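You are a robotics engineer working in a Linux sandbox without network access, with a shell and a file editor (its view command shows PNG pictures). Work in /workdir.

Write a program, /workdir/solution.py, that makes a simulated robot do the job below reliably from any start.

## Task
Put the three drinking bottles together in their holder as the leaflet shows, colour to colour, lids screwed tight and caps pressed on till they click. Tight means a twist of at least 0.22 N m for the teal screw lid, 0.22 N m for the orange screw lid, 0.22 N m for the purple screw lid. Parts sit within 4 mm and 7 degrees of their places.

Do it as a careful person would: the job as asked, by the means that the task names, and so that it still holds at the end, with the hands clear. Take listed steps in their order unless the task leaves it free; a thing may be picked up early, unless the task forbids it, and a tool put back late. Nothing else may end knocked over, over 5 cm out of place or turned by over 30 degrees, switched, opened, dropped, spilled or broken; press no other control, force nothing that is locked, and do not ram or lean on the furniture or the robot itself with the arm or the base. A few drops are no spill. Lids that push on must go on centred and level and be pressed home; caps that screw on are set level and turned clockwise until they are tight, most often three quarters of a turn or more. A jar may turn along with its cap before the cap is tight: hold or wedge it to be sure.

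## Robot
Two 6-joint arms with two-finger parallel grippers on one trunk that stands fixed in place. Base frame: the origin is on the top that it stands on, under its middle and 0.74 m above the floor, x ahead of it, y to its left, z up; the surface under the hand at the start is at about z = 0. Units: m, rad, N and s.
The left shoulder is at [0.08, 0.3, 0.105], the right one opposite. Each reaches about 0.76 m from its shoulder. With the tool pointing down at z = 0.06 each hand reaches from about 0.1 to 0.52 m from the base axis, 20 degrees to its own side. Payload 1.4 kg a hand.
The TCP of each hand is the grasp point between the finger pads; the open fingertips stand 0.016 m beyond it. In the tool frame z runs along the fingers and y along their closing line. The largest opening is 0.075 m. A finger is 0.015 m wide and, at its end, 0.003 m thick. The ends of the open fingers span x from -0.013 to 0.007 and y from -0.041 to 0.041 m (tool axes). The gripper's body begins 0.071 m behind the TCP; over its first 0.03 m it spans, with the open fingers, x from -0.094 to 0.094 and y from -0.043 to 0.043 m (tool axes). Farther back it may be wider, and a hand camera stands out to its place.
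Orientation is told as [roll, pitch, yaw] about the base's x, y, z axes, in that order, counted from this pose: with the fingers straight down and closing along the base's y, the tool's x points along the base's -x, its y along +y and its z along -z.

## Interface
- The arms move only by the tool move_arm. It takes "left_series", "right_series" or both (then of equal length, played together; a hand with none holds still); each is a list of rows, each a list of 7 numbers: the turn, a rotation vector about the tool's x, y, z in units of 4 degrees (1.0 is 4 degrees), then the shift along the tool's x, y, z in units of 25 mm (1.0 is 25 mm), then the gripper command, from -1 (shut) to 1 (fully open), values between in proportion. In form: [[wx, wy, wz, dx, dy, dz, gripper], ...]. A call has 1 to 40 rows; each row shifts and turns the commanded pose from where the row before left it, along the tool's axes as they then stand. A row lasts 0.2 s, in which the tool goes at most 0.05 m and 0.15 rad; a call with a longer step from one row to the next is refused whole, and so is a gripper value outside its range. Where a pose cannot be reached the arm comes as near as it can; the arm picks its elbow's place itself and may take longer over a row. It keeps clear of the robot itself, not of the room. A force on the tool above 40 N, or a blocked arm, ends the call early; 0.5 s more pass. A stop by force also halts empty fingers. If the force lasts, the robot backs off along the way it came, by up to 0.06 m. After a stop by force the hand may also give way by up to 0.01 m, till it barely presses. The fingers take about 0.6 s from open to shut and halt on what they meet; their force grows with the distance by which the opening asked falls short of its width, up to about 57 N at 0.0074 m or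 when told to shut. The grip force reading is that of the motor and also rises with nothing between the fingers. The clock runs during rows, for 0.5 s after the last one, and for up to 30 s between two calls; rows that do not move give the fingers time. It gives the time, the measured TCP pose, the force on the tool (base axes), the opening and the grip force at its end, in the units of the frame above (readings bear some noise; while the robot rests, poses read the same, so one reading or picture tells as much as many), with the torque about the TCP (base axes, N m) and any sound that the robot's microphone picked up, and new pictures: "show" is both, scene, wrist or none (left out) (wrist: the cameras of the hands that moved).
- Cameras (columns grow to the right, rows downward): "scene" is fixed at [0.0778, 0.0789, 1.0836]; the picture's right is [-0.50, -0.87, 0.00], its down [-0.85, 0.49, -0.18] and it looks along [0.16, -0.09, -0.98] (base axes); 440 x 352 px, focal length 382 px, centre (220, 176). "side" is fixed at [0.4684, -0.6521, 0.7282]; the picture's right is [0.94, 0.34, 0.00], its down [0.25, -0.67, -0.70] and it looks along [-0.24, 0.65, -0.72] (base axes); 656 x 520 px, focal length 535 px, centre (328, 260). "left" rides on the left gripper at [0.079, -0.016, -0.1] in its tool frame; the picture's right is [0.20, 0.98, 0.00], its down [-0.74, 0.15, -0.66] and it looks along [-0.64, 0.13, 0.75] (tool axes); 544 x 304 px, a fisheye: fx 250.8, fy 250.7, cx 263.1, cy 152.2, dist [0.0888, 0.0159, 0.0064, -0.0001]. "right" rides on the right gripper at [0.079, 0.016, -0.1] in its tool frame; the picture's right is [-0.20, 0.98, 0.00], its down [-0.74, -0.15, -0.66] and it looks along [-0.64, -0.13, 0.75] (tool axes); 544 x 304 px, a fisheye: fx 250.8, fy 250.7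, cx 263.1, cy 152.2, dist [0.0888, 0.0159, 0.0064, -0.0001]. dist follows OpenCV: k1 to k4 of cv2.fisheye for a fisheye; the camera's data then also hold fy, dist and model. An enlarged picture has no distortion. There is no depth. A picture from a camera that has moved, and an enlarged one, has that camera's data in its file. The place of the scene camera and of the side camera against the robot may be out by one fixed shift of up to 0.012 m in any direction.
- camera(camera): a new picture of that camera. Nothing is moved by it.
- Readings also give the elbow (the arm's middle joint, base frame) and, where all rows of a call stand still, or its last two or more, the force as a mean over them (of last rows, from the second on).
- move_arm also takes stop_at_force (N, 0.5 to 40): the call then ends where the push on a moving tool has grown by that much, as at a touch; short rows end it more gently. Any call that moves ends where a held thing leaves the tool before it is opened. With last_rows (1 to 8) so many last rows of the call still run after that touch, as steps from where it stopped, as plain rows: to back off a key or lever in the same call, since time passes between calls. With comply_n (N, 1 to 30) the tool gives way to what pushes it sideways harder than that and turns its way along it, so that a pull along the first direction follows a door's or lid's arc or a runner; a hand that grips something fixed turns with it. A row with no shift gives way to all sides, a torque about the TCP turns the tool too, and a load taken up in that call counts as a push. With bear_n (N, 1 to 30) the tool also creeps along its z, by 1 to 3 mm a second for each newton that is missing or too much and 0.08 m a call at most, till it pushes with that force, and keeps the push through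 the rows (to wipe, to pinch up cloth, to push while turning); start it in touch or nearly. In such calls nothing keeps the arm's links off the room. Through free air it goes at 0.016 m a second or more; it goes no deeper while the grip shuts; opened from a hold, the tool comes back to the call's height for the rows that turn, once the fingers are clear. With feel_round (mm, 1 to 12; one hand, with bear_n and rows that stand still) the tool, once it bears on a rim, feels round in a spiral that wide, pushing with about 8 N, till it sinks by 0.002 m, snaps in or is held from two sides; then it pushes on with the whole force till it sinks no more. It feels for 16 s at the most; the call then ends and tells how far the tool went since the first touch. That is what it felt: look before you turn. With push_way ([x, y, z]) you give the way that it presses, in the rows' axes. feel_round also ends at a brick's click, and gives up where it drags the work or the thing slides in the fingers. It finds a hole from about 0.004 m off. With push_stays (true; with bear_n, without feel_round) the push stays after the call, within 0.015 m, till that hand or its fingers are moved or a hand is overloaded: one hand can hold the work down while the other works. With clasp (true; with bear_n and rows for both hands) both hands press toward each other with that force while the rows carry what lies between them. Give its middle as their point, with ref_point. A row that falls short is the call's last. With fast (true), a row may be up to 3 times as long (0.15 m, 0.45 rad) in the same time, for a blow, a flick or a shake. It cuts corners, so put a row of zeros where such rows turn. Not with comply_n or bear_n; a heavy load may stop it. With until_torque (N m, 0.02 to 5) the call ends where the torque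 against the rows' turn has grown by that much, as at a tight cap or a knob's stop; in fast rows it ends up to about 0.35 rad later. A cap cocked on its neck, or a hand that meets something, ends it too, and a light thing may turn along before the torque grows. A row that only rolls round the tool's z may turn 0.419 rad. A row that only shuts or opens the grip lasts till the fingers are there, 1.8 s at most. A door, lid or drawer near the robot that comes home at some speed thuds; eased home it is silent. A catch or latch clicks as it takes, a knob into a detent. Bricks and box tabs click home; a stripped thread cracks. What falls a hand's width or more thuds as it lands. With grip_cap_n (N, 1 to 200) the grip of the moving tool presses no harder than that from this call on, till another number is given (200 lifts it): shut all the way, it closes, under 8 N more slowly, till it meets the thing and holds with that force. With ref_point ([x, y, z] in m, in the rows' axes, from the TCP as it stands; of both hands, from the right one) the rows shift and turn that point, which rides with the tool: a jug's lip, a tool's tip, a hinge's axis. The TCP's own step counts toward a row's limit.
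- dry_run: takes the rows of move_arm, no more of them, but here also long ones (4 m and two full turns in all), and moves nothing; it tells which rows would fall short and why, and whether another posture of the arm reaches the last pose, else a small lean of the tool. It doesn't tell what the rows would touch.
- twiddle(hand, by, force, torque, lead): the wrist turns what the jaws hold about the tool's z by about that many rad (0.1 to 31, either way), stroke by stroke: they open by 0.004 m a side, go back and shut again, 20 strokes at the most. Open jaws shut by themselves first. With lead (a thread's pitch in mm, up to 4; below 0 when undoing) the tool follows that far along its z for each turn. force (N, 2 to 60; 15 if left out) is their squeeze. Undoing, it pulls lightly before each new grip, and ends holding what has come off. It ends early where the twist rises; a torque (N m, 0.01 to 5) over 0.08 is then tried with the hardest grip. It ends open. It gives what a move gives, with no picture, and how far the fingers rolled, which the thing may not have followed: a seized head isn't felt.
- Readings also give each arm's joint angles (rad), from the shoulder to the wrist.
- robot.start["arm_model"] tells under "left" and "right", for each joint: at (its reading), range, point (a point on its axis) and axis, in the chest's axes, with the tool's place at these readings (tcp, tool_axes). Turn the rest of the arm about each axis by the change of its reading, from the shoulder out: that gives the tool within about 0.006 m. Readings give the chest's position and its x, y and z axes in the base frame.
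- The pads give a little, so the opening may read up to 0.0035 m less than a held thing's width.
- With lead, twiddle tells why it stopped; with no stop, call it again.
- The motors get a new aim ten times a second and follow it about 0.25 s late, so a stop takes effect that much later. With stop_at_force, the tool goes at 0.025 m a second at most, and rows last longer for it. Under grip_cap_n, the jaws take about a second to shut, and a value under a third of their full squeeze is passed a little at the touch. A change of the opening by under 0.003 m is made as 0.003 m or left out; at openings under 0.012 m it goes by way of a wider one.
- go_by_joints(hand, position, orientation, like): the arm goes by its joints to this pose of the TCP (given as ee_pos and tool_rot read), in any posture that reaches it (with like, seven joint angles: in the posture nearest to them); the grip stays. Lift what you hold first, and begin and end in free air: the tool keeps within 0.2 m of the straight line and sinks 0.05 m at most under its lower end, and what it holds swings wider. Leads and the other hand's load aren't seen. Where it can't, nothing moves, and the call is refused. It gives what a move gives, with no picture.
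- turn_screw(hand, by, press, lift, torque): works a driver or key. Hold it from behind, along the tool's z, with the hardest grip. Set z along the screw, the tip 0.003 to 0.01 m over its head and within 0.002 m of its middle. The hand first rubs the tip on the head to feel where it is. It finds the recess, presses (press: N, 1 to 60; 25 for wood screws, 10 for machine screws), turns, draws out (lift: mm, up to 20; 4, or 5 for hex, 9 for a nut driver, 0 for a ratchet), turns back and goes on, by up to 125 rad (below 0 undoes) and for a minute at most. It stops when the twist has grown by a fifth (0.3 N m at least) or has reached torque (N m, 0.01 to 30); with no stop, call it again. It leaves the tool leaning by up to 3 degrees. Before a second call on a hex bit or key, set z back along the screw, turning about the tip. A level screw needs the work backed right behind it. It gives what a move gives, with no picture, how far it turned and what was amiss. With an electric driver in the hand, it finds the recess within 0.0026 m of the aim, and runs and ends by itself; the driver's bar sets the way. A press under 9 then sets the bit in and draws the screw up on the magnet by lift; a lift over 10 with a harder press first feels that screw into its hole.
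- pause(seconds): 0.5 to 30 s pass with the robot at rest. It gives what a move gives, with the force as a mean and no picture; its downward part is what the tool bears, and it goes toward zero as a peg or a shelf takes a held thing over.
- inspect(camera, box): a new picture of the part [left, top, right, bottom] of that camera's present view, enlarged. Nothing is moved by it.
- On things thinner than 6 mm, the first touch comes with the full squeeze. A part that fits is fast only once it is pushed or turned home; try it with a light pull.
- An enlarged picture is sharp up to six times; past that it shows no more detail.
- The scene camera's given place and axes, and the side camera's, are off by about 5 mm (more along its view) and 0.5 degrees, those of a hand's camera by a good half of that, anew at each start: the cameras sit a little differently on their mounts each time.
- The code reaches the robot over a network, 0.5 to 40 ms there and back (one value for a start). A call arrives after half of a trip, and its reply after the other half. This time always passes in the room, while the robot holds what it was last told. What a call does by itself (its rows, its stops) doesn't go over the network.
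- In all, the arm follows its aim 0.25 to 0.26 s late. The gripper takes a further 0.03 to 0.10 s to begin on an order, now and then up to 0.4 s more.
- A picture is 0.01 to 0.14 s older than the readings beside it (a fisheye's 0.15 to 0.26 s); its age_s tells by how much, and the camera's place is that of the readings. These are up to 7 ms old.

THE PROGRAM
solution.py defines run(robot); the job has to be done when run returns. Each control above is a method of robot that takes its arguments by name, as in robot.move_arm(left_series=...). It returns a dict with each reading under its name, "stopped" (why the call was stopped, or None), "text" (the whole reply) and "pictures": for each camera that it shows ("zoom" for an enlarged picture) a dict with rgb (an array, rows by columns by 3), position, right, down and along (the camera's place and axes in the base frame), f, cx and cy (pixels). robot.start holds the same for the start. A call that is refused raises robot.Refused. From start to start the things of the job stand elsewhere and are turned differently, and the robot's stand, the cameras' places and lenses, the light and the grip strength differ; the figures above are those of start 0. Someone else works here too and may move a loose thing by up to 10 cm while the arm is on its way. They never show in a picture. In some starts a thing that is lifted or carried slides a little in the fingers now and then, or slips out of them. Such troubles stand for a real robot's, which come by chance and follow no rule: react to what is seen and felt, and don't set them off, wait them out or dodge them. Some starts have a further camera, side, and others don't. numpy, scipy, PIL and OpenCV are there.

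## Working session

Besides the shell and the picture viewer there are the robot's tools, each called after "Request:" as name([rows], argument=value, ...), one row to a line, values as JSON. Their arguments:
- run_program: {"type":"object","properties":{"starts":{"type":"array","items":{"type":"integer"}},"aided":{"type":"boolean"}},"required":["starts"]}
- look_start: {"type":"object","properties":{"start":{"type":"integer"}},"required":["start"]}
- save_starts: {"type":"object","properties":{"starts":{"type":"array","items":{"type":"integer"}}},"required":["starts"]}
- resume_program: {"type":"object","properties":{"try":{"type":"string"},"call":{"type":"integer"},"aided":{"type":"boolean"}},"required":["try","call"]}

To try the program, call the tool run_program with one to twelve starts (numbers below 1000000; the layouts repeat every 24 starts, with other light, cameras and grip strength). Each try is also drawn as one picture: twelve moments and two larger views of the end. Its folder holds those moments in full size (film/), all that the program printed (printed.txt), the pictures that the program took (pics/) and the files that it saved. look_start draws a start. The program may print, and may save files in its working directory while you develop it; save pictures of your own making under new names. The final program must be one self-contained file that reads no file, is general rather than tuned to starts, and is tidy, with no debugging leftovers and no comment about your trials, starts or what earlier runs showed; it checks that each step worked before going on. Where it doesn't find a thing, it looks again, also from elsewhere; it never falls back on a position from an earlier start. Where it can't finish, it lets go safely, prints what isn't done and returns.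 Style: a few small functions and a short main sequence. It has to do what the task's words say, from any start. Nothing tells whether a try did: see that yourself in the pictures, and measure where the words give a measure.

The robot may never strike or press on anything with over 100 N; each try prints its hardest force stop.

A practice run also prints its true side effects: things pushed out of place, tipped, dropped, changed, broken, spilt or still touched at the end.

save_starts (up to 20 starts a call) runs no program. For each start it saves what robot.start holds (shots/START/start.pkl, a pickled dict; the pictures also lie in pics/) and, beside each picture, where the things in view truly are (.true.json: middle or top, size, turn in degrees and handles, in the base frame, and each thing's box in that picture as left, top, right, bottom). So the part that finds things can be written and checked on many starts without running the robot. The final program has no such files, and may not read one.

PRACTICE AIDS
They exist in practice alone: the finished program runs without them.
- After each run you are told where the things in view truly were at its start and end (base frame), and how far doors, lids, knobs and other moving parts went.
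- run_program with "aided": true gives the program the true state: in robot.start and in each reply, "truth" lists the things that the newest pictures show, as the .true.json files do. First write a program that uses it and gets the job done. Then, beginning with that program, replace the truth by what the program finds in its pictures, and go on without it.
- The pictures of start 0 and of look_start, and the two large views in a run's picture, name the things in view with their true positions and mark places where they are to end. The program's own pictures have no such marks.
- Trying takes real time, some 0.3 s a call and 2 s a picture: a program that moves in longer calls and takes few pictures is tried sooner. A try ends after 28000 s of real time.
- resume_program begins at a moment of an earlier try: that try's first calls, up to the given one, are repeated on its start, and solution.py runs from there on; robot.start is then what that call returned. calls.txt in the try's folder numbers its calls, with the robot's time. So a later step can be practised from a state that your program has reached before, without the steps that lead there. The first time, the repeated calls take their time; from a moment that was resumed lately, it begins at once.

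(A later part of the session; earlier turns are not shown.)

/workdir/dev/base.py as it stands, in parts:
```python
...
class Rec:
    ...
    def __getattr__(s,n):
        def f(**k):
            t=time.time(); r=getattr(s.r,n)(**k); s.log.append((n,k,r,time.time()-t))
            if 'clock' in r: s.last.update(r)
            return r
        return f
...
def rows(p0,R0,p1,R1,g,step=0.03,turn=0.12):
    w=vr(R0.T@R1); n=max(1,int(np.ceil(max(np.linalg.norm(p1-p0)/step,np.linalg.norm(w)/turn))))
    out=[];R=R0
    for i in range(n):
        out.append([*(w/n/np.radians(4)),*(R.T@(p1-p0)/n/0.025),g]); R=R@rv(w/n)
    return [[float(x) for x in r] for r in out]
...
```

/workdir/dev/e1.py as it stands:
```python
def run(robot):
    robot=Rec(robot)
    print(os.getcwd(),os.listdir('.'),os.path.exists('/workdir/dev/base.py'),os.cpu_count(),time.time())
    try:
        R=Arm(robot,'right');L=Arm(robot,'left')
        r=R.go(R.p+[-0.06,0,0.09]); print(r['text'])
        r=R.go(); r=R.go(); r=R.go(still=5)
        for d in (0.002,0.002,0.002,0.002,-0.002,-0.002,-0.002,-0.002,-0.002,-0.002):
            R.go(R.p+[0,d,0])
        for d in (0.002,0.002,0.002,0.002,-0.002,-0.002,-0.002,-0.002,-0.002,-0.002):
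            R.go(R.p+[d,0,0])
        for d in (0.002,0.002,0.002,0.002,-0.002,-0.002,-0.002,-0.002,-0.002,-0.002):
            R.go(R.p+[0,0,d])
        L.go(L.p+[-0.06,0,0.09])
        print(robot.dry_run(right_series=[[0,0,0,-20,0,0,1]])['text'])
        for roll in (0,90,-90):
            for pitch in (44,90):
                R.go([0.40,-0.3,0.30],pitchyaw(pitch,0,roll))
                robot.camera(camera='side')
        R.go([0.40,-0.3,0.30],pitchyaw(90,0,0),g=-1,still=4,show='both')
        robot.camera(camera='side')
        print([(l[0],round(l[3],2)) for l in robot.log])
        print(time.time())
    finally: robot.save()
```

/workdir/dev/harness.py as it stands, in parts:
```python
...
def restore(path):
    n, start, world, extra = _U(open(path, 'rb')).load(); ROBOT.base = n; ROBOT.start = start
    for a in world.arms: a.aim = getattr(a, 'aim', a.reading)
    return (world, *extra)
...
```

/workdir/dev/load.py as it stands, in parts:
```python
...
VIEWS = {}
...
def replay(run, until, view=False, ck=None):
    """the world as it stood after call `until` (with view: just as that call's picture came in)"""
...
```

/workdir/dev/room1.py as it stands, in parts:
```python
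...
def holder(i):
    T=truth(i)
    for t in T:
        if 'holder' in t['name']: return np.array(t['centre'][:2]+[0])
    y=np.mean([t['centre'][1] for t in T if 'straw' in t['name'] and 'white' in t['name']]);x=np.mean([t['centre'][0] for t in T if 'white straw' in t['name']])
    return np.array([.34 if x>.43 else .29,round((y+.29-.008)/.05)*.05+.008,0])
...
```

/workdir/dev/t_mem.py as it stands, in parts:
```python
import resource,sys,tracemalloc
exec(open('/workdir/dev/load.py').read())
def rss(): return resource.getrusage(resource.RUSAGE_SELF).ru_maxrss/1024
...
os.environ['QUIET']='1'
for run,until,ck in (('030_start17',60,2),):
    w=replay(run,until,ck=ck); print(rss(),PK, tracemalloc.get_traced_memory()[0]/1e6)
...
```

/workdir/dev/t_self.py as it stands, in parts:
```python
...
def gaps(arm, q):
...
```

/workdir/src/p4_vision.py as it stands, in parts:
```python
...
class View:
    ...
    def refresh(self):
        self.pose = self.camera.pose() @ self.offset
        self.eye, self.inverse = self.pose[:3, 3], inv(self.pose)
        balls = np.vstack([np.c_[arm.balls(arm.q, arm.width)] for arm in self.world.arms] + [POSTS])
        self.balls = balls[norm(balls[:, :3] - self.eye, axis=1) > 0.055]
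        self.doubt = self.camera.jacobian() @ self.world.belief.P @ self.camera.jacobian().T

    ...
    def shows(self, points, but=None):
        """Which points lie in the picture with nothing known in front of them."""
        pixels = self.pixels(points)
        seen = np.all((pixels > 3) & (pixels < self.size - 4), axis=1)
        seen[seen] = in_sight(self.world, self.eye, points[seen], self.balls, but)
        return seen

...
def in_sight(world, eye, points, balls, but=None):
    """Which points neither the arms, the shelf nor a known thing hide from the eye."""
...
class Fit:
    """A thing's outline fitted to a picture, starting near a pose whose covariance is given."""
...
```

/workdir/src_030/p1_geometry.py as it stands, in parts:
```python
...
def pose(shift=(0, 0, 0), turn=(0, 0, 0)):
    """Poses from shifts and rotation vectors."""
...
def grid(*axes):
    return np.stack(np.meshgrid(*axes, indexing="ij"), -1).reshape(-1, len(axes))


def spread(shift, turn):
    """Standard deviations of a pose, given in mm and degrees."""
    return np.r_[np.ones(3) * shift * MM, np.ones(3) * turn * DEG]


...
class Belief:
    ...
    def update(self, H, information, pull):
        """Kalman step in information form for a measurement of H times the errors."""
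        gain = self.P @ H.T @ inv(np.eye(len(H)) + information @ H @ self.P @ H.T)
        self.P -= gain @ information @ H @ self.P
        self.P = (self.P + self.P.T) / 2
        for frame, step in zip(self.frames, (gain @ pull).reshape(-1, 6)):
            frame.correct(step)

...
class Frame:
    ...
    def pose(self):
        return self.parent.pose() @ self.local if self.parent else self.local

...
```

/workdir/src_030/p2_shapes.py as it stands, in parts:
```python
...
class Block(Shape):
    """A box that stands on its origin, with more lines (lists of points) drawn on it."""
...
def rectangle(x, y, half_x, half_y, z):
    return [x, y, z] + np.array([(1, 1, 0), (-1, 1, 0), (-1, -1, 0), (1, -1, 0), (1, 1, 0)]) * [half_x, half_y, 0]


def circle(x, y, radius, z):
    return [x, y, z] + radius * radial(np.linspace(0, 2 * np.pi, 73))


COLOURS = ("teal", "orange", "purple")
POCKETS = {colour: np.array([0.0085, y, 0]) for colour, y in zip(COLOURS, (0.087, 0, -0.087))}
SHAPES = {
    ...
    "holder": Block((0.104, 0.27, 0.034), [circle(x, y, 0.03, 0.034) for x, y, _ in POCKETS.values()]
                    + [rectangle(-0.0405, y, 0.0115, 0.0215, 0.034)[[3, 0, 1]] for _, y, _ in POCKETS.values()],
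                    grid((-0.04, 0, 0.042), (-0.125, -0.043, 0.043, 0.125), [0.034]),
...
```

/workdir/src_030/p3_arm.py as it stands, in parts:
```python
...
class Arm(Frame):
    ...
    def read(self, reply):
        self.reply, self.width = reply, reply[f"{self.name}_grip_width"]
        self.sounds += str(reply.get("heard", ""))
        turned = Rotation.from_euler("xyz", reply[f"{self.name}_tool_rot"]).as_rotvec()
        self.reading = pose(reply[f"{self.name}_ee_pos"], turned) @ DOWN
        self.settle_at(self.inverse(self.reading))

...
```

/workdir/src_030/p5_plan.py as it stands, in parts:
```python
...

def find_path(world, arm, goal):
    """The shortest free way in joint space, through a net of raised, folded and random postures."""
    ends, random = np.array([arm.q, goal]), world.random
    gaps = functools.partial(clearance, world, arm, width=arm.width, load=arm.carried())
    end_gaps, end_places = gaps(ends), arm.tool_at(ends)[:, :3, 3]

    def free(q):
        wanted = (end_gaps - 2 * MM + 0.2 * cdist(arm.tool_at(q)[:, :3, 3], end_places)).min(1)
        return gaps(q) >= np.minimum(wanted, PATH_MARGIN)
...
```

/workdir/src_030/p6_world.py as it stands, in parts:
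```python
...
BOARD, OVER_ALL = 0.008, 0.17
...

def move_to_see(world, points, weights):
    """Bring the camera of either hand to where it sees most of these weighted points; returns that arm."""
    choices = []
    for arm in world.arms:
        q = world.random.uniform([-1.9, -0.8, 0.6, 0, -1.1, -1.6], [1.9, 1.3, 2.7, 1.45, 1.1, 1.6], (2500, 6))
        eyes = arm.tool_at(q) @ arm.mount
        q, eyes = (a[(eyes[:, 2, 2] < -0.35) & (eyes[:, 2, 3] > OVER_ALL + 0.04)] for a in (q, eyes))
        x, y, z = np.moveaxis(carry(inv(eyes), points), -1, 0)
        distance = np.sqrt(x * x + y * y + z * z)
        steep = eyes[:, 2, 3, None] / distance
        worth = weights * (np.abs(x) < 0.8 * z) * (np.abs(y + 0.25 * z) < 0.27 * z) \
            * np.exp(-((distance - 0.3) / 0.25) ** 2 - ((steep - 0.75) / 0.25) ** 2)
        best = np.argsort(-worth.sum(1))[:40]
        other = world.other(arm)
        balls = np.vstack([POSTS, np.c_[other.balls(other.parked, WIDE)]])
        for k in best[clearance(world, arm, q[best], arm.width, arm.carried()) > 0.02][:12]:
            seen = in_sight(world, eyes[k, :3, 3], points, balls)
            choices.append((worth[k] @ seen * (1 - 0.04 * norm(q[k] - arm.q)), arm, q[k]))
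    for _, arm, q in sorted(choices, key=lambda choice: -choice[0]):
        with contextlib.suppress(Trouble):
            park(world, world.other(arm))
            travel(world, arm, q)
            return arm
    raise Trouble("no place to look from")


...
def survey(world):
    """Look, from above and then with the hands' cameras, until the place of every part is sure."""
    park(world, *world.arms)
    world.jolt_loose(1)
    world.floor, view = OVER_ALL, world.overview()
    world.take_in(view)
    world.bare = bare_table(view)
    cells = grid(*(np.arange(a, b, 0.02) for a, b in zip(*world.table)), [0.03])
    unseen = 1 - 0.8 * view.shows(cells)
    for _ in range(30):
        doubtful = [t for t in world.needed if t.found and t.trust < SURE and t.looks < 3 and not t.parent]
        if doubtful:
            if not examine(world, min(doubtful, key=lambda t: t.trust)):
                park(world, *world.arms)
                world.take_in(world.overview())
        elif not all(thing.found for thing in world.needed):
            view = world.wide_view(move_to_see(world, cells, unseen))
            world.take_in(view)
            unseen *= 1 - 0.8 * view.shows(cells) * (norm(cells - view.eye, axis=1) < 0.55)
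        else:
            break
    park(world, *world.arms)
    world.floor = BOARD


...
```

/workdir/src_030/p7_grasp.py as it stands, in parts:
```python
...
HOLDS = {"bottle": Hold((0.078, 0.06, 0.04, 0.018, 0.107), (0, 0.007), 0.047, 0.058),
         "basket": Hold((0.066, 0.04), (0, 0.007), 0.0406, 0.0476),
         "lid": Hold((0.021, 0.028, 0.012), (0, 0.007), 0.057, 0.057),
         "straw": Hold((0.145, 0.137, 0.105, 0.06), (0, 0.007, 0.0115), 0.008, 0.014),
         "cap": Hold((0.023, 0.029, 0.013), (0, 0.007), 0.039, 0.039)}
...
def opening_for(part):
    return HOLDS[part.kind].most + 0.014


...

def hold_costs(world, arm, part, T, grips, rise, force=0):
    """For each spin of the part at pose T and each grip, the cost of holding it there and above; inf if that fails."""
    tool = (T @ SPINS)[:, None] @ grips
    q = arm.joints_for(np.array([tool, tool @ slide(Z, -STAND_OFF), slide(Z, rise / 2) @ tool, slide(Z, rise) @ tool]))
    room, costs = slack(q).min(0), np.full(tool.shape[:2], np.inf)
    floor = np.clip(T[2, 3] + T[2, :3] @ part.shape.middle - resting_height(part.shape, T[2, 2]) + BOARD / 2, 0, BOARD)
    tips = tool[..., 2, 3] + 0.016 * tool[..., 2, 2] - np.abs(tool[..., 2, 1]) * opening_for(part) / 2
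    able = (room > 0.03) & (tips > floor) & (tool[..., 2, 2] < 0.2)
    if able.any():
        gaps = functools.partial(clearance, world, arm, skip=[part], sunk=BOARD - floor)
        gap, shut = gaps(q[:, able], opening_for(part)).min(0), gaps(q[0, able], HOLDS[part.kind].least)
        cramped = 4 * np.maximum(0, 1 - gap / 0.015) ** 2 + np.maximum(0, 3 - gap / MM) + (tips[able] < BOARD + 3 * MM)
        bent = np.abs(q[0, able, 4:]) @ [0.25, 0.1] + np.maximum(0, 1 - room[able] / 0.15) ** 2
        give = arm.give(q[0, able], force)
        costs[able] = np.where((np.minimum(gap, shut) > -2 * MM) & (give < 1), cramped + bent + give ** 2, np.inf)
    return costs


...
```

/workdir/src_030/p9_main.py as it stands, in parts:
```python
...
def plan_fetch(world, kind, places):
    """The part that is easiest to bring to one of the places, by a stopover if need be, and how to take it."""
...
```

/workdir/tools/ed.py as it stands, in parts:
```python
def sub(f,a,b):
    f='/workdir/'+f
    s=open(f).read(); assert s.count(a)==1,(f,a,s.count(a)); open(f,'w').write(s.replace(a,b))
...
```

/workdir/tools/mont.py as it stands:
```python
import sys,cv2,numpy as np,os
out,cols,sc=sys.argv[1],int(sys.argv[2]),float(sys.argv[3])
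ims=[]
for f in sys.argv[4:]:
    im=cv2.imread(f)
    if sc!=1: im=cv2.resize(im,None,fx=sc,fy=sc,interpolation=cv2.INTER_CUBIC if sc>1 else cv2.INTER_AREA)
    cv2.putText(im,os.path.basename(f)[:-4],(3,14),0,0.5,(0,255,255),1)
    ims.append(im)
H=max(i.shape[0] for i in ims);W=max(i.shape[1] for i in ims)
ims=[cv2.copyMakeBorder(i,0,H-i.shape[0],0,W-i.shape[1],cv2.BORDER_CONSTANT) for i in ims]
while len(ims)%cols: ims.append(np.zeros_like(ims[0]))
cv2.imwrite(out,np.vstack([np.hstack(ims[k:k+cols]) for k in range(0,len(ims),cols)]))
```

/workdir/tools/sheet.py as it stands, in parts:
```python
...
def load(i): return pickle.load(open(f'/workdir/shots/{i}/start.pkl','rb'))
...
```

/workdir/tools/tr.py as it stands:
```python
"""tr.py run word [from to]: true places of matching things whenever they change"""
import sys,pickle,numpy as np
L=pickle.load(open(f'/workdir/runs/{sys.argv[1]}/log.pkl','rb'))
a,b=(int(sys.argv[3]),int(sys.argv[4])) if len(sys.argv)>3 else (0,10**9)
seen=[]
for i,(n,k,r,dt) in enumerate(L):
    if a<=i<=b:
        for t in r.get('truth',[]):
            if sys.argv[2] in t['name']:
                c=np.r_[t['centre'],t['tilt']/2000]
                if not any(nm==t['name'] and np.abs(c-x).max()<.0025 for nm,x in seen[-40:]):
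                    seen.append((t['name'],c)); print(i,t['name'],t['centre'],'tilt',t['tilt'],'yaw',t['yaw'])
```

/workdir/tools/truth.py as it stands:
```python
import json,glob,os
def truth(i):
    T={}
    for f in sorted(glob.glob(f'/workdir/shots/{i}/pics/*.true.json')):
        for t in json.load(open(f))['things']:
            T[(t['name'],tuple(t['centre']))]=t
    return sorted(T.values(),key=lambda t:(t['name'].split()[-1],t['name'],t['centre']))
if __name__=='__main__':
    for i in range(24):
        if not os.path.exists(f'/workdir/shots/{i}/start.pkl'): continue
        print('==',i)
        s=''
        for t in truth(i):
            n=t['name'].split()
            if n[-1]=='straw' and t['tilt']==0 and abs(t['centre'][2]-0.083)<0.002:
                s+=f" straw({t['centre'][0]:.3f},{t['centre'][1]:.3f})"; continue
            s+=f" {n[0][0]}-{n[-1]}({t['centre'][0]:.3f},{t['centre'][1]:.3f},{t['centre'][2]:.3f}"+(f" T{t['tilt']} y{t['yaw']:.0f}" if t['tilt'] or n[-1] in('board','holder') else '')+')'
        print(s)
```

View /workdir/view/m.png

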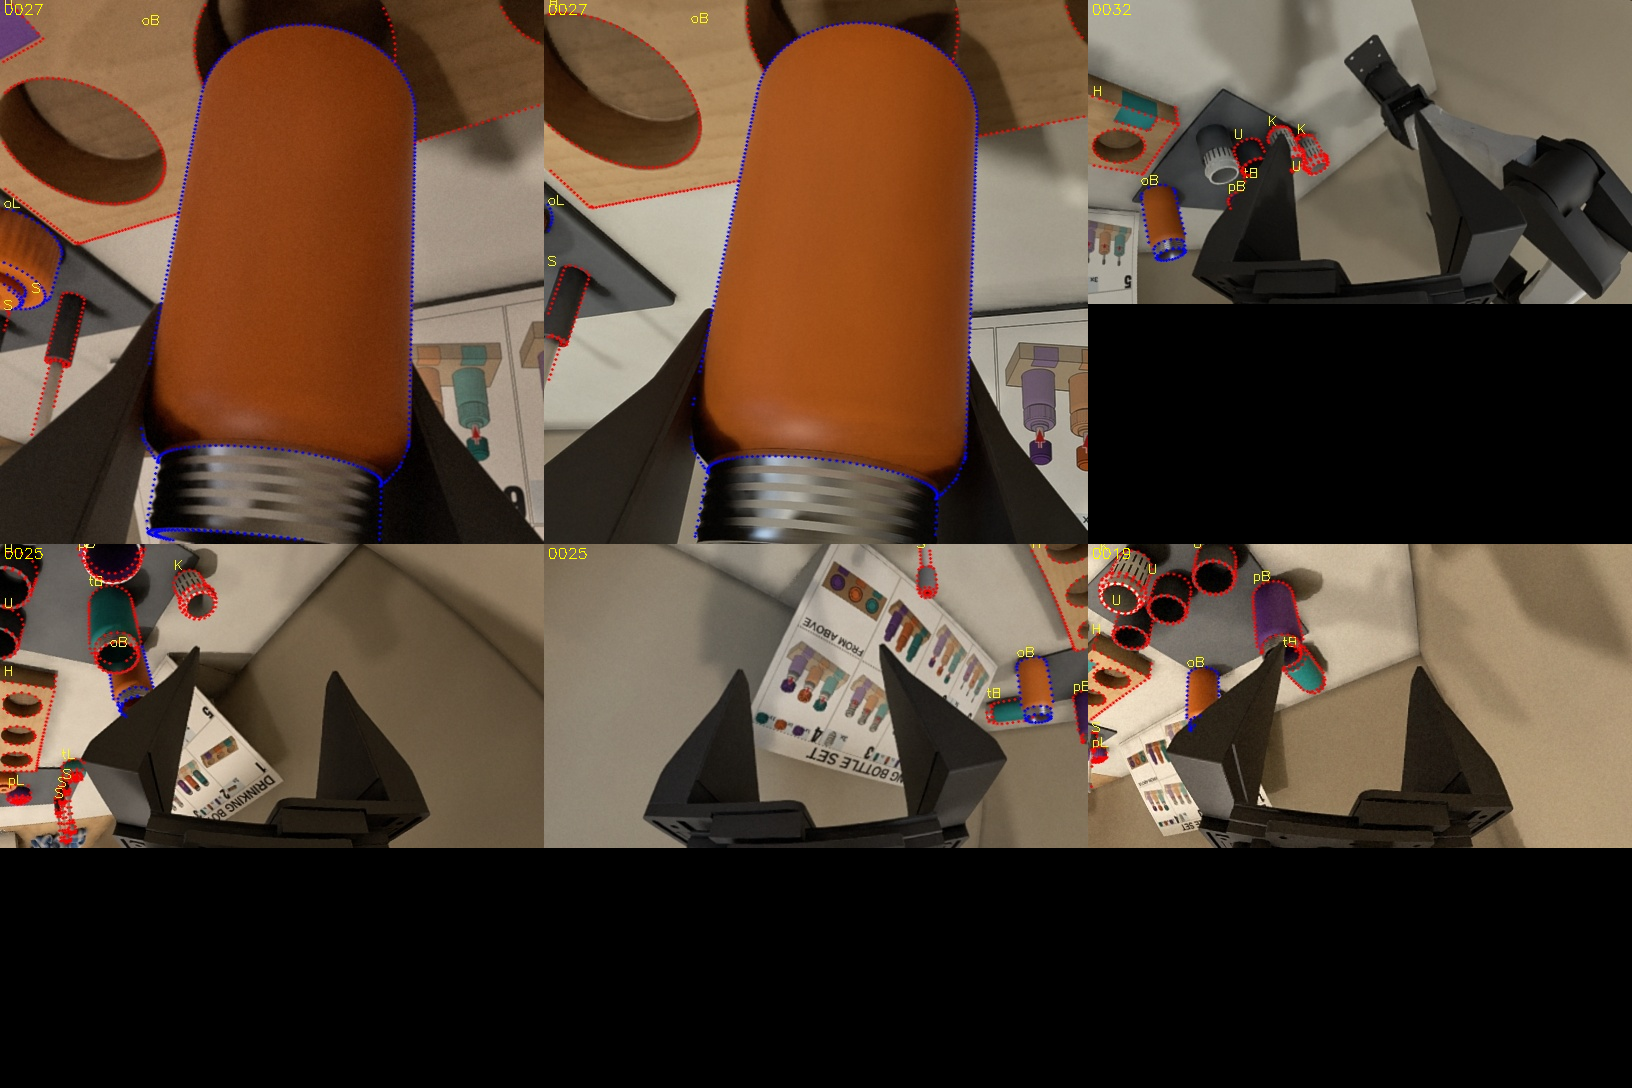

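```bash
cd /workdir; export OMP_NUM_THREADS=1 OPENBLAS_NUM_THREADS=1; cat > dev/t_holder.py <<'E'
exec(open('/workdir/dev/load.py').read())
import copy
S=[]
for run,n in (('030_start9',27),('030_start9',33),('030_start13',32),('030_start9',11),('030_start17',11),('030_start36',11),('030_start28',11),('030_start43',11)):
    w=replay(run,n,ck=2) if n!=11 else replay(run,11,ck=2)
    v=VIEWS['last']; v.refresh(); S.append((run,n,w,v))
def shape(px=.0085,sp=.087,r=.03,lx=-.029,lw=.0215,lsp=.087):
    P=[(px,y) for y in (sp,0,-sp)]
    return Block((0.104, 0.27, 0.034), [circle(x, y, r, 0.034) for x, y in P]
        + [rectangle((lx-.052)/2, y, (lx+.052)/2, lw, 0.034)[[3, 0, 1]] for y in (lsp,0,-lsp)],
        grid((-0.04, 0, 0.042), (-0.125, -0.043, 0.043, 0.125), [0.034]))
def score(**k):
    sh=shape(**k); out=[]
    for run,n,w,v in S:
        w.holder.shape=sh
        f=Fit(v,w.holder,w.holder.pose(),np.diag(spread(4,1)**2),np.zeros(6)); out.append(f.edges)
    return np.array(out)
base=dict(px=.0085,sp=.087,r=.03,lx=-.029,lw=.0215,lsp=.087)
for it in range(2):
  for key in base:
    res=[]
    for d in (-.0015,-.001,-.0005,0,.0005,.001,.0015):
        res.append((score(**{**base,key:base[key]+d}).mean(),base[key]+d))
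    print(key,[f'{x*1000:.1f}:{s:.3f}' for s,x in res],flush=True); base[key]=max(res)[1]
print(base,score(**base))
E
QUIET=1 SRC=src_030 python dev/t_holder.py
```

```text
px ['7.0:0.577', '7.5:0.595', '8.0:0.609', '8.5:0.642', '9.0:0.682', '9.5:0.715', '10.0:0.702']
sp ['85.5:0.742', '86.0:0.775', '86.5:0.768', '87.0:0.715', '87.5:0.668', '88.0:0.640', '88.5:0.618']
r ['28.5:0.549', '29.0:0.612', '29.5:0.713', '30.0:0.775', '30.5:0.704', '31.0:0.599', '31.5:0.531']
lx ['-30.5:0.750', '-30.0:0.753', '-29.5:0.763', '-29.0:0.775', '-28.5:0.777', '-28.0:0.761', '-27.5:0.751']
lw ['20.0:0.768', '20.5:0.772', '21.0:0.775', '21.5:0.777', '22.0:0.779', '22.5:0.780', '23.0:0.770']
lsp ['85.5:0.773', '86.0:0.775', '86.5:0.775', '87.0:0.780', '87.5:0.774', '88.0:0.769', '88.5:0.768']
px ['8.0:0.644', '8.5:0.690', '9.0:0.740', '9.5:0.780', '10.0:0.780', '10.5:0.748', '11.0:0.701']
sp ['84.5:0.670', '85.0:0.706', '85.5:0.755', '86.0:0.780', '86.5:0.762', '87.0:0.712', '87.5:0.670']
r ['28.5:0.565', '29.0:0.630', '29.5:0.723', '30.0:0.780', '30.5:0.698', '31.0:0.603', '31.5:0.539']
lx ['-30.0:0.759', '-29.5:0.764', '-29.0:0.769', '-28.5:0.780', '-28.0:0.781', '-27.5:0.762', '-27.0:0.749']
lw ['21.0:0.779', '21.5:0.780', '22.0:0.787', '22.5:0.781', '23.0:0.772', '23.5:0.767', '24.0:0.763']
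lsp ['85.5:0.781', '86.0:0.783', '86.5:0.787', '87.0:0.787', '87.5:0.777', '88.0:0.773', '88.5:0.771']
{'px': 0.010000000000000002, 'sp': 0.086, 'r': 0.03, 'lx': -0.028, 'lw': 0.022, 'lsp': 0.0865} [0.8704 0.8353 0.8633 0.8947 0.9189 0.073  0.9252 0.9171]
```

```bash
cd /workdir; export OMP_NUM_THREADS=1 OPENBLAS_NUM_THREADS=1; PYTHONPATH=tools python - <<'E'
from ed import *
sub('src/p2_shapes.py','np.array([0.0085, y, 0]) for colour, y in zip(COLOURS, (0.087, 0, -0.087))','np.array([0.01, y, 0]) for colour, y in zip(COLOURS, (0.086, 0, -0.086))')
sub('src/p2_shapes.py','rectangle(-0.0405, y, 0.0115, 0.0215, 0.034)','rectangle(-0.04, y, 0.012, 0.022, 0.034)')
sub('src/p1_geometry.py','''def spread(shift, turn):''','''def in_batches(function, rows, size):
    """A function of many rows, worked out for a few at a time to keep the memory small."""
    return np.concatenate([function(rows[k:k + size]) for k in range(0, max(len(rows), 1), size)])


def spread(shift, turn):''')
sub('src/p4_vision.py','''        seen[seen] = in_sight(self.world, self.eye, points[seen], self.balls, but)''','''        seen[seen] = in_batches(lambda some: in_sight(self.world, self.eye, some, self.balls, but), points[seen], 3000)''')
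sub('src/p7_grasp.py','''        gaps = functools.partial(clearance, world, arm, skip=[part], sunk=BOARD - floor)
        gap, shut = gaps(q[:, able], opening_for(part)).min(0), gaps(q[0, able], HOLDS[part.kind].least)
''','''        gaps = functools.partial(clearance, world, arm, skip=[part], sunk=BOARD - floor)
        gap = in_batches(lambda some: gaps(some, opening_for(part)).min(1), q[:, able].swapaxes(0, 1), 40)
        shut = in_batches(lambda some: gaps(some, HOLDS[part.kind].least), q[0, able], 160)
''')
E
cat > dev/t_mem.py <<'E'
import resource,sys,tracemalloc
exec(open('/workdir/dev/load.py').read())
def rss(): return resource.getrusage(resource.RUSAGE_SELF).ru_maxrss/1024
print('start',rss())
TR=os.environ.get('TR')
if TR: tracemalloc.start()
def wrap(name):
    f=globals()[name]
    def g(*a,**k):
        if TR: tracemalloc.reset_peak(); c0=tracemalloc.get_traced_memory()[0]
        t=time.time(); r=f(*a,**k); TM[name]=TM.get(name,0)+time.time()-t
        if TR: p=tracemalloc.get_traced_memory()[1]; PK[name]=round(max(PK.get(name,0),(p-c0)/1e6))
        return r
    globals()[name]=g
PK={};TM={}
for n in ('hold_costs','find_path','search','move_to_see','bare_table'): wrap(n)
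os.environ['QUIET']='1'
w=replay('030_start17',11,ck=2); print(rss(),PK,TM)
w,=restore('/workdir/runs/030_start16/ck_cap_941.pkl'); w.floor=BOARD
plan_fetch(w,'cap',w.places['cap']); print(rss(),PK,TM)
w,=restore('/workdir/runs/030_start16/ck_straw_749.pkl'); w.floor=BOARD
plan_fetch(w,'straw',w.places['straw']); print(rss(),PK,TM)
E
TR=1 python dev/t_mem.py;  python dev/t_mem.py; SRC=src_030 python dev/t_mem.py
```

```text
start 96.77734375
312.7109375 {'search': 109, 'bare_table': 21} {'search': 29.884430170059204, 'bare_table': 0.035318851470947266}
312.86328125 {'search': 109, 'bare_table': 21, 'hold_costs': 24} {'search': 29.884430170059204, 'bare_table': 0.035318851470947266, 'hold_costs': 8.835493564605713}
312.86328125 {'search': 109, 'bare_table': 21, 'hold_costs': 36} {'search': 29.884430170059204, 'bare_table': 0.035318851470947266, 'hold_costs': 22.51402735710144}
start 97.0
271.734375 {} {'search': 11.754927396774292, 'bare_table': 0.03059983253479004}
271.734375 {} {'search': 11.754927396774292, 'bare_table': 0.03059983253479004, 'hold_costs': 8.216858386993408}
271.734375 {} {'search': 11.754927396774292, 'bare_table': 0.03059983253479004, 'hold_costs': 20.142616987228394}
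start 96.82421875
559.48046875 {} {'search': 12.353785037994385, 'bare_table': 0.030251502990722656}
668.61328125 {} {'search': 12.353785037994385, 'bare_table': 0.030251502990722656, 'hold_costs': 8.340256214141846}
668.61328125 {} {'search': 12.353785037994385, 'bare_table': 0.030251502990722656, 'hold_costs': 19.684272289276123}
```

```bash
cd /workdir; python - <<'E'
s=open('dev/base.py').read()
s=s.replace("s.log.append((n,k,r,time.time()-t))","s.log.append((n,k,dict(r,pictures=bool(r.get('pictures'))),time.time()-t))").replace("            if 'clock' in r: s.last.update(r)\n","")
open('dev/base.py','w').write(s)
E
awk -F'[][]' '$2>=20 && $2<=330' runs/030_start42/notes.txt | cut -c1-220 | grep -v "move " | head -230
```

```text
[20]   see hand K:77
[20]   found K[0.248 0.322 0.041]z1.00 lost missing
[21]   see scene K:68 U:72 U:62 U:45
[22] plan teal bottle 0.016035338761979108 left [ 0.4904  0.0975 -0.866   0.      0.      0.078 ] [-0.0113 -0.0047  0.9999  0.4162  0.3757  0.002 ]
[25]   see hand tB:71
[26]   see scene U!:35 U:50
[28]   see hand tB:72 pB:59
[29]   see scene U!:33 U:50
[33] width 0.0565 59.0
[35] TROUBLE the left arm did not get there: stopped in row 4 (left hand): the held thing left the tool; the commanded pose is now the measured one
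[37] checkpoint bottle_37
[48]   see scene H:75 oB:61 pB:79 K:77 K:58 K:54 tL:72 oL:69 pL:72 S:70 S:69 S:71 tC:75 oC:75 pC:77 U:72 U:72 U:73
[48]   found tB[0.44  0.318 0.063]z-0.98 lost missing
[49]   see scene tB:44 oB:51 K:70 U!:26 U:48
[51]   see hand tB!:20 oB:35 pB:78 K:67
[54]   see hand 
[57]   see hand K!:25 K!:29 U:37 U:45
[57]   found tB[0.471 0.298 0.035]z0.21 lost missing
[58]   see scene tB:40 oB:64
[61]   see hand tB!:35 oB:79
[62]   see scene tB!:35 oB:60
[65]   see hand tB!:18 oB:76 K:75
[76]   see scene H:75 oB:58 pB:79 K:75 K:58 K:54 tL:72 oL:69 pL:72 S:69 S:70 S:70 tC:73 oC:74 pC:77 U:71 U:68 U:70
[76]   found tB[0.433 0.32  0.063]z-0.98 lost missing
[77]   see scene tB:45 oB:57 K:70 U!:25 U:39
[79]   see hand tB:35 oB:64
[80]   see scene tB:46 oB:54 K:70 U!:23 U:36
[83]   see hand tB!:19 oB:77 pB:72 K:70
[85]   see hand tL!:26 S:44 oC:62
[86]   see scene tL:70 pL:66 S:67 tC:77 oC:65
[88]   see hand H:74 K:78 K:60 pC:77 U:45 U:57
[91]   see hand H:83 oB:78 pB:70 K:55 oL:71 pL:72
[91]   found tB[0.449 0.322 0.045]z-0.63 lost missing
[92]   see scene tB!:33 oB:53 U:56
[94]   see hand tB!:18 oB:50
[104]   see scene H:75 oB:57 pB:77 K:75 K:58 K:54 tL:72 oL:69 pL:72 S:70 S:71 S:70 tC:75 oC:74 pC:78 U:71 U:68 U:71
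[104]   found tB[0.431 0.32  0.063]z-0.97 lost missing
[105]   see scene tB:45 oB:58 K:69 U!:28 U:51
[107]   see hand tB:38 oB:61
[108]   see scene tB:45 oB:59 K:69 U!:20 U!:35
[110]   see hand tB!:19 oB!:23
[112]   see hand H:59 tL:59 pL:48 tC:65 oC:66
[115]   see hand H:86 K:88 tL:68 oL:68 pL:61 S:59 S:70 S:66
[118]   see hand oB:82
[120]   see hand pB:37 K:59 U:43 U:43
[122]   see hand H:81 oB:80 pB:74 K:62 K:76 K:81 U:50 U!:29 U:42
[122]   found tB[0.449 0.326 0.041]z-0.34 lost missing
[123]   see scene tB!:19 oB:59 U!:32
[125]   see hand tB!:18 oB:64
[135]   see scene H:75 oB:57 pB:77 K:76 K:58 K:53 tL:71 oL:69 pL:73 S:70 S:70 S:70 tC:74 oC:74 pC:77 U:70 U:69 U:70
[135]   found tB[0.428 0.32  0.063]z-0.98 lost missing
[136]   see scene tB:45 oB:60 K:69 U:35 U:43
[139]   see hand tB!:20 oB:78 pB:79 K:68
[141]   see hand oL:65 S:69 S:66
[144]   see hand pB:74 K:57 U:46 U:54
[146]   see hand H:80 oB:68 pB:77 K:48 oL:63 pL:63 tC:67
[151]   see hand tL:68 pL:71 S:58 tC:77 oC:67 pC:77
[154]   see hand oB:74 pB:75 K:51 U:45 U:53 U:46
[157]   see hand H:87 oB:80 K:85 K:70 U:46
[159]   see hand K:88 K:68 U:49 U:52
[162]   see hand H:81 oB:74 K:43 K:65 U!:28
[162]   found tB[0.46  0.326 0.038]z-0.04 lost missing
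[163]   see scene tB:hid oB!:29 U:73
[166]   see hand tB!:22 oB:74 K:71
[176]   see scene H:75 oB:58 pB:76 K:75 K:58 K:53 tL:71 oL:69 pL:71 S:69 S:71 S:71 tC:74 oC:75 pC:77 U:71 U:69 U:70
[176]   found tB[0.428 0.32  0.063]z-0.97 lost missing
[177] plan orange bottle 0.03645110819633493 left [ 0.3354 -0.0667 -0.9397  0.      0.      0.078 ] [0.0152 0.0016 0.9999 0.4859 0.2503 0.0058]
[180]   see hand oB:66
[181]   see scene 
[182]   see hand tB!:15
[182]   found oB[0.487 0.25  0.062]z1.00 lost tB missing tB
[182] TROUBLE the orange bottle or a thing beside it does not show where it was
[185] checkpoint bottle_185
[196]   see scene H:75 oB:56 pB:76 K:77 K:58 K:53 tL:72 oL:69 pL:72 S:70 S:69 S:71 tC:76 oC:74 pC:77 U:72 U:70 U:71
[196]   found tB[0.428 0.32  0.063]z-0.97 lost missing
[197]   see scene tB:45 oB:55 K:69 U!:21 U:44
[200]   see hand tB!:23 oB:80 pB:78 K:65
[202]   see hand H:81 oB:88 K:92 K:81 U:59 U:43 U:54
[204]   see hand tL:71 S:64
[207]   see hand pB:80 K:54
[209]   see hand H:73 oB:78 tL:67 oL:67 pL:74 S:69 tC:79 oC:62
[211]   see hand oB:64 pB:72 K:76 K:44 U:37 U:48
[211]   found tB[0.468 0.311 0.042]z0.32 lost missing
[212]   see scene tB!:21 oB:56
[215]   see hand tB!:26 oB:84 K:74
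[225]   see scene H:75 oB:55 pB:75 K:78 K:58 K:53 tL:72 oL:69 pL:73 S:69 S:70 S:71 tC:75 oC:75 pC:78 U:72 U:69 U:71
[225]   found tB[0.451 0.313 0.042]z0.15 lost missing
[226]   see scene tB:42 oB:61 U!:35
[228]   see hand tB!:24 oB:74 pB:65 K:67
[230]   see hand oB:86 K:96 S:77 U:54
[230]   found tB[0.451 0.367 0.035]z0.06 lost missing
[231]   see scene tB!:19
[233]   see hand tB!:16 oB:80 pB:78 K:69
[243]   see scene H:75 oB:57 pB:74 K:78 K:58 K:53 tL:72 oL:69 pL:73 S:70 S:71 S:70 tC:75 oC:74 pC:78 U:71 U:69 U:71
[243]   found tB[0.428 0.32  0.063]z-0.97 lost missing
[244]   see scene tB:44 oB:57 K:71 U!:20 U:41
[247]   see hand tB!:17 oB:67
[249]   see hand H:72 tL:66 oL:70 pL:74 S:56 tC:74 oC:65 pC:73
[251]   see hand oB:56 pB:81
[253]   see hand oB:85
[256]   see hand tL:67 S:69
[260]   see hand H:81 K:68 tL:55 oL:57 pL:66 tC:69 oC:68 pC:70
[262]   see hand H:86 oB!:34 K:68 K:69 U:44
[262]   found tB[0.46  0.305 0.034]z-0.10 lost missing
[263]   see scene tB!:32 oB:61
[266]   see hand tB!:18 oB:75 K:67
[276]   see scene H:75 oB:56 pB:75 K:76 K:58 K:53 tL:71 oL:69 pL:73 S:70 S:71 S:70 tC:75 oC:74 pC:77 U:71 U:69 U:70
[276]   found tB[0.428 0.319 0.063]z-0.97 lost missing
[277]   see scene tB:45 oB:59 K:70 U!:22 U:39
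[279]   see hand tB!:18 oB:79 K:73
[282]   see hand pC:68
[285]   see hand oL:76 pL:63 S:71 S:63 S:60
[288]   see hand K:42 U:46 U!:25
[291]   see hand H:74 oB:62 pB:75 K:63 K:76 K:61 U:38 U:38 U:44
[294]   see hand 
[296]   see hand H:84 oL:67 pL:52 S:61 S:65 S:64 tC:75
[299]   see hand H:79 oB:58 K:56 oL:64 U:57 U:57
[299]   found tB[0.423 0.32  0.064]z-0.99 lost missing
[300]   see scene tB:44 oB:58 U:62 U:48
[303]   see hand tB!:19 oB:75 pB:78 K:64 U!:28 U!:34
[305]   see hand H:85 oB:81 K:79 K:61
[307]   see hand pB:77 K:54 U:53
[309]   see hand H:89 tL:67 oL:65 pL:68 S:64 S:61 S:61 tC:67 oC:56 pC:72
[310] plan orange bottle 0.4241940475435622 left [ 0.687  -0.3388 -0.6428  0.      0.      0.078 ] [ 0.0185 -0.      0.9998  0.4847  0.2504  0.0058]
[313]   see hand oB:none
[314]   see scene oB:none
[315]   see hand 
[315]   found oB[0.509 0.159 0.028]z0.00 tB[0.618 0.455 0.031]z-0.03 lost missing
[315] TROUBLE the orange bottle or a thing beside it does not show where it was
[317] checkpoint bottle_317
[328]   see scene H:75 oB:66 pB:74 K:76 K:58 K:54 tL:72 oL:69 pL:73 S:70 S:71 S:70 tC:76 oC:75 pC:78 U:72 U:68 U:71
[329]   see scene tB:79
[329] plan orange bottle 3.2208957325423366 left [ 0.8428  0.4156 -0.342  -0.0059 -0.0029  0.0804] [ 0.1208 -0.9926  0.0082  0.5031  0.2153  0.0276]
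```

```bash
cd /workdir; python tools/tr.py 030_start42 "drinking" 20 330 | cut -c1-120; awk -F'[][]' '$2>=30 && $2<=38' runs/030_start42/notes.txt | cut -c1-260; python tools/mont.py view/m.png 4 0.9 runs/030_start42/ov/00{49,51,58,61,79}.jpg runs/030_start42/ov/0{139,180,313}.jpg
```

```text
20 teal drinking bottle [0.395, 0.379, 0.065] tilt 0 yaw -8.0
20 orange drinking bottle [0.484, 0.25, 0.065] tilt 0 yaw -156.0
20 purple drinking bottle [0.404, 0.552, 0.029] tilt 90 yaw -171.0
34 teal drinking bottle [0.392, 0.379, 0.121] tilt 1 yaw -8.0
35 teal drinking bottle [0.444, 0.311, 0.07] tilt 34 yaw -25.0
312 teal drinking bottle [0.502, 0.309, 0.037] tilt 90 yaw -129.0
312 orange drinking bottle [0.511, 0.156, 0.036] tilt 83 yaw -172.0
314 teal drinking bottle [0.571, 0.387, 0.029] tilt 90 yaw 49.0
314 orange drinking bottle [0.509, 0.159, 0.029] tilt 90 yaw -173.0
315 teal drinking bottle [0.664, 0.496, 0.029] tilt 90 yaw 49.0
316 teal drinking bottle [0.654, 0.503, 0.029] tilt 90 yaw 40.0
[30]   move left 2 err [ 0.7  0.  -2.1] [-0.1 -0.  -0.2] F [0.0, 1.1, 1.5] T [-0.02, 0.02, -0.03] w 0.072  
[31]   move left 1 err [ 0.2 -0.4 -2.1] [-0.1  0.1 -0.2] F [-0.5, 0.3, -0.3] T [-0.01, -0.01, -0.03] w 0.072  
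[32]   move left 1 err [-1.1  0.7 -0.6] [0.3 0.4 0.2] F [3.7, 0.2, 0.1] T [0.0, -0.1, 0.05] w 0.072  
[33] width 0.0565 59.0
[34]   move left 3 err [-2.  -0.3 -4. ] [-0.3  1.3 -0.1] F [-2.3, -1.1, -3.4] T [0.01, -0.09, 0.01] w 0.0562  
[35]   move left 10 err [ -6.1 127.9  50.3] [-0.5 -9.4 23.3] F [-0.7, -1.0, -1.3] T [-0.01, 0.02, -0.01] w 0.0  ['stopped in row 4 (left hand): the held thing left the tool; the commanded pose is now the measured one']
[35] TROUBLE the left arm did not get there: stopped in row 4 (left hand): the held thing left the tool; the commanded pose is now the measured one
[37] checkpoint bottle_37
[38]   move left 13 err [-1.2  1.5 -0.4] [ 0.4 -0.2  0.3] F [0.4, -0.1, -0.2] T [0.08, 0.02, 0.03] w 0.0724  
```

View /workdir/view/m.png

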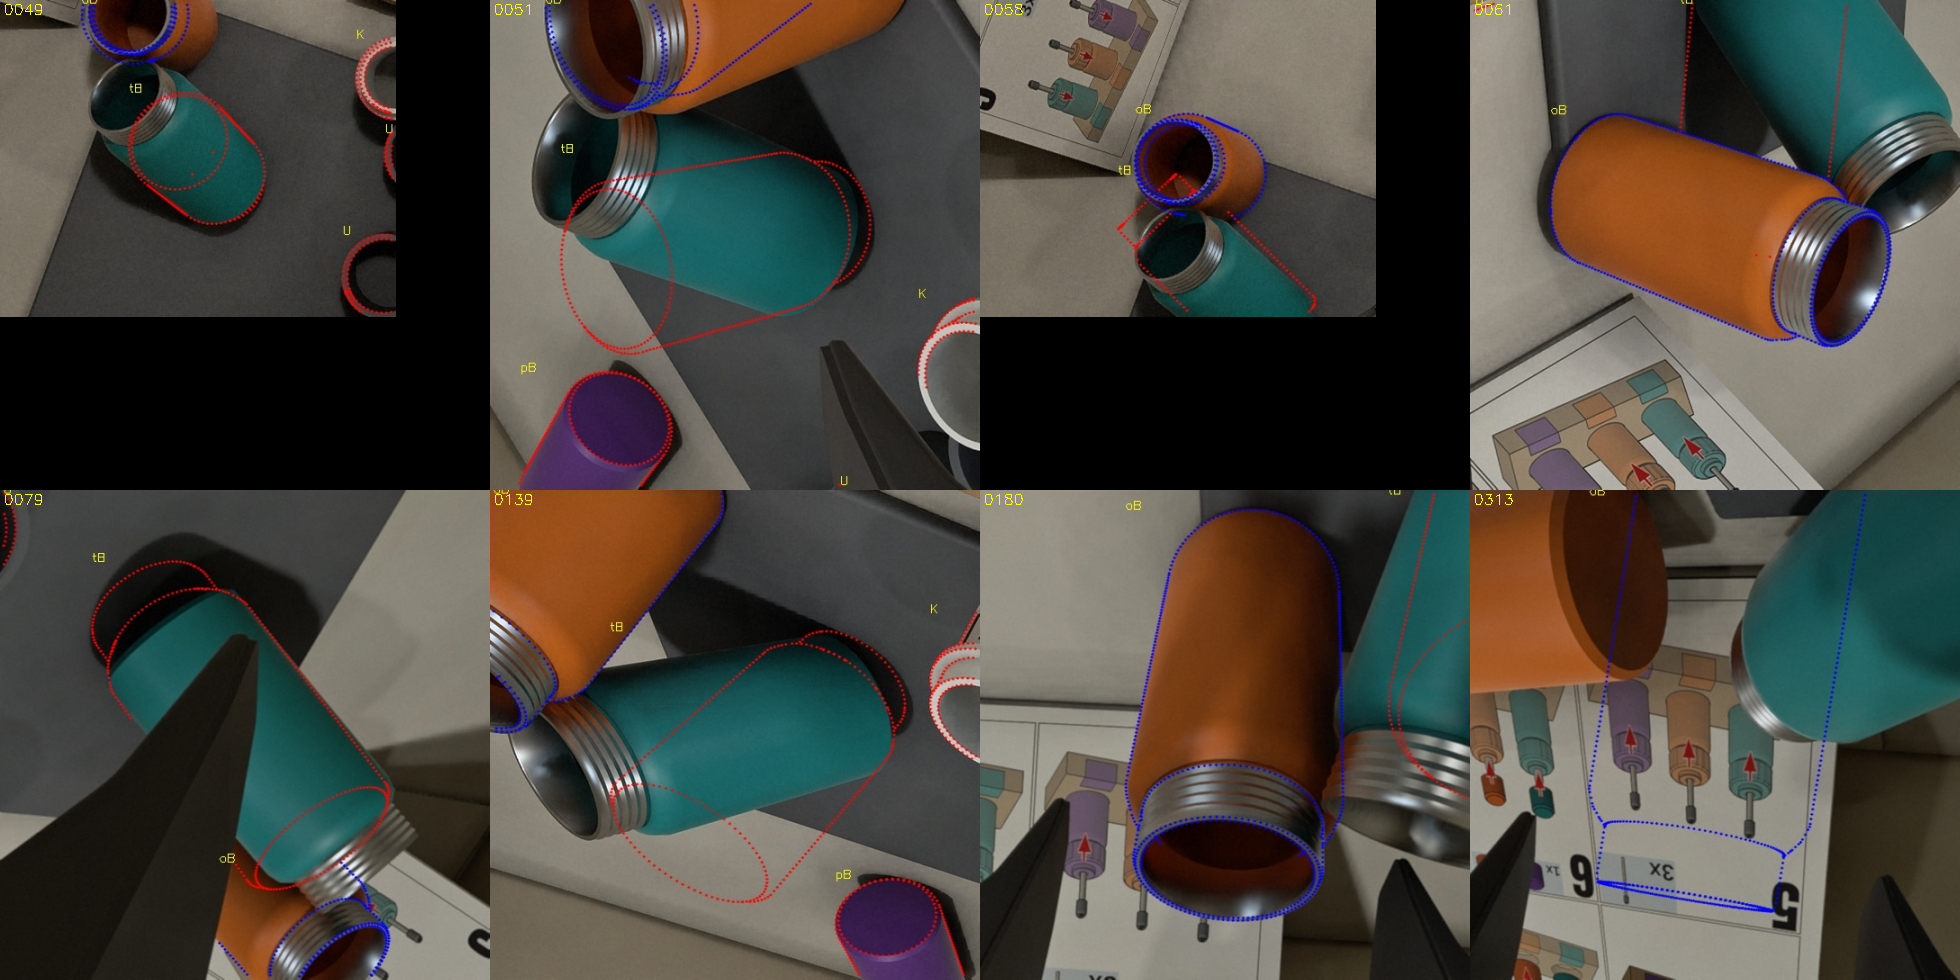

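```bash
cd /workdir; python tools/tr.py 030_start43 "drinking" 90 340 | cut -c1-120 | awk 'NR<12 || NR%4==0'; awk -F'[][]' '$2>=98 && $2<=345' runs/030_start43/notes.txt | cut -c1-200 | grep -v "move \|see " | head -60
```

```text
90 teal drinking bottle [0.378, 0.398, 0.065] tilt 0 yaw -90.0
90 orange drinking bottle [0.336, 0.301, 0.065] tilt 0 yaw -106.0
90 purple drinking bottle [0.403, 0.604, 0.029] tilt 90 yaw 4.0
102 teal drinking bottle [0.376, 0.397, 0.117] tilt 2 yaw -90.0
103 teal drinking bottle [0.487, 0.342, 0.032] tilt 97 yaw -110.0
160 orange drinking bottle [0.333, 0.301, 0.121] tilt 1 yaw -106.0
161 orange drinking bottle [0.299, 0.11, 0.121] tilt 1 yaw -147.0
164 orange drinking bottle [0.302, 0.108, 0.099] tilt 0 yaw -147.0
165 orange drinking bottle [0.299, 0.108, 0.094] tilt 0 yaw -147.0
172 orange drinking bottle [0.299, 0.108, 0.089] tilt 0 yaw -147.0
178 orange drinking bottle [0.303, 0.106, 0.085] tilt 5 yaw -147.0
182 orange drinking bottle [0.297, 0.11, 0.09] tilt 5 yaw -147.0
208 orange drinking bottle [0.301, 0.108, 0.08] tilt 0 yaw -150.0
215 orange drinking bottle [0.301, 0.107, 0.065] tilt 0 yaw -150.0
246 teal drinking bottle [0.423, 0.191, 0.029] tilt 90 yaw -39.0
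279 teal drinking bottle [0.3, 0.193, 0.098] tilt 0 yaw -112.0
285 teal drinking bottle [0.299, 0.194, 0.085] tilt 0 yaw -111.0
293 teal drinking bottle [0.3, 0.194, 0.069] tilt 1 yaw -112.0
324 purple drinking bottle [0.162, -0.06, 0.036] tilt 90 yaw 178.0
[101] width 0.0572 53.2
[103] TROUBLE the left arm did not get there: stopped in row 4 (left hand): the held thing left the tool; the commanded pose is now the measured one
[105] checkpoint bottle_105
[115]   found tB[0.486 0.346 0.037]z-0.12 K[0.255 0.477 0.042]z-1.00 lost missing
[128]   found K[0.256 0.324 0.043]z-0.99 lost missing
[143]   found K[0.125 0.42  0.041]z1.00 lost missing K
[146]   found K[0.504 0.457 0.031]z-0.17 lost missing
[148] plan orange bottle 0.018902434678143114 left [ 0.4989  0.0327 -0.866   0.      0.      0.078 ] [ 0.0072 -0.008   0.9999  0.3351  0.3039  0.0087]
[159] width 0.0569 52.9
[170] line up [ 0.6586 32.0067  0.3247]
[177] peck 23.100962129697397 0.0025
[181] peck 21.45125828424024 0.004
[187] peck 19.911850868120617 None
[190] trial [ 1.7489 25.1848  2.1111] [('teal drinking bottle', [0.487, 0.342, 0.032], -110.0, 97), ('orange drinking bottle', [0.297, 0.11, 0.088], -150.0, 3), ('purple drinking bottle', [0.403, 0.60
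[196] line up [ 0.5145 31.3475  1.469 ]
[199] line up [ 1.0108 33.7908  0.6444]
[202] line up [ 0.6221 32.4582  0.289 ]
[210] trial [ 0.6987 16.802   0.2517] [('teal drinking bottle', [0.487, 0.342, 0.032], -110.0, 97), ('orange drinking bottle', [0.301, 0.108, 0.079], -150.0, 0), ('purple drinking bottle', [0.403, 0.6
[221] confirm orange bottle True [1.2512 1.7467 0.5649] [('teal drinking bottle', [0.487, 0.342, 0.032], -110.0, 97), ('orange drinking bottle', [0.3, 0.107, 0.065], -150.0, 0), ('purple drinking bott
[221] checkpoint bottle_221
[231] plan teal bottle 8.136215304051856 left [0.8642 0.0566 0.5    0.     0.     0.06  ] [ 0.9285 -0.3489 -0.127   0.4335  0.3659  0.0393]
[240] width 0.0564 53.0
[241] set aside [[0.6296 0.7769 0.    ]
[249] checkpoint bottle_249
[264] plan teal bottle 5.200618967829538 left [ 0.8898 -0.3021 -0.342  -0.0062  0.0021  0.0804] [0.6297 0.7765 0.0234 0.3912 0.1453 0.0258]
[274] width 0.0556 52.8
[281] line up [ 0.308  34.5307  0.0437]
[289] trial [ 1.4692 14.1509  0.3463] [('teal drinking bottle', [0.3, 0.193, 0.08], -111.0, 0), ('orange drinking bottle', [0.3, 0.107, 0.065], -150.0, 0), ('purple drinking bottle', [0.403, 0.604, 0.
[299] confirm teal bottle True [ 1.9992 -0.5581  0.6895] [('teal drinking bottle', [0.301, 0.194, 0.065], -112.0, 0), ('orange drinking bottle', [0.3, 0.107, 0.065], -150.0, 0), ('purple drinking bott
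[299] checkpoint bottle_299
[310] plan purple bottle 6.316885138466257 left [ 0.9377 -0.0615  0.342   0.      0.      0.078 ] [-0.0697  0.9974  0.0155  0.4056  0.5503  0.0302]
[319] width 0.0564 52.4
[320] set aside [[-0.0403 -0.9992  0.    ]
[328] checkpoint bottle_328
```

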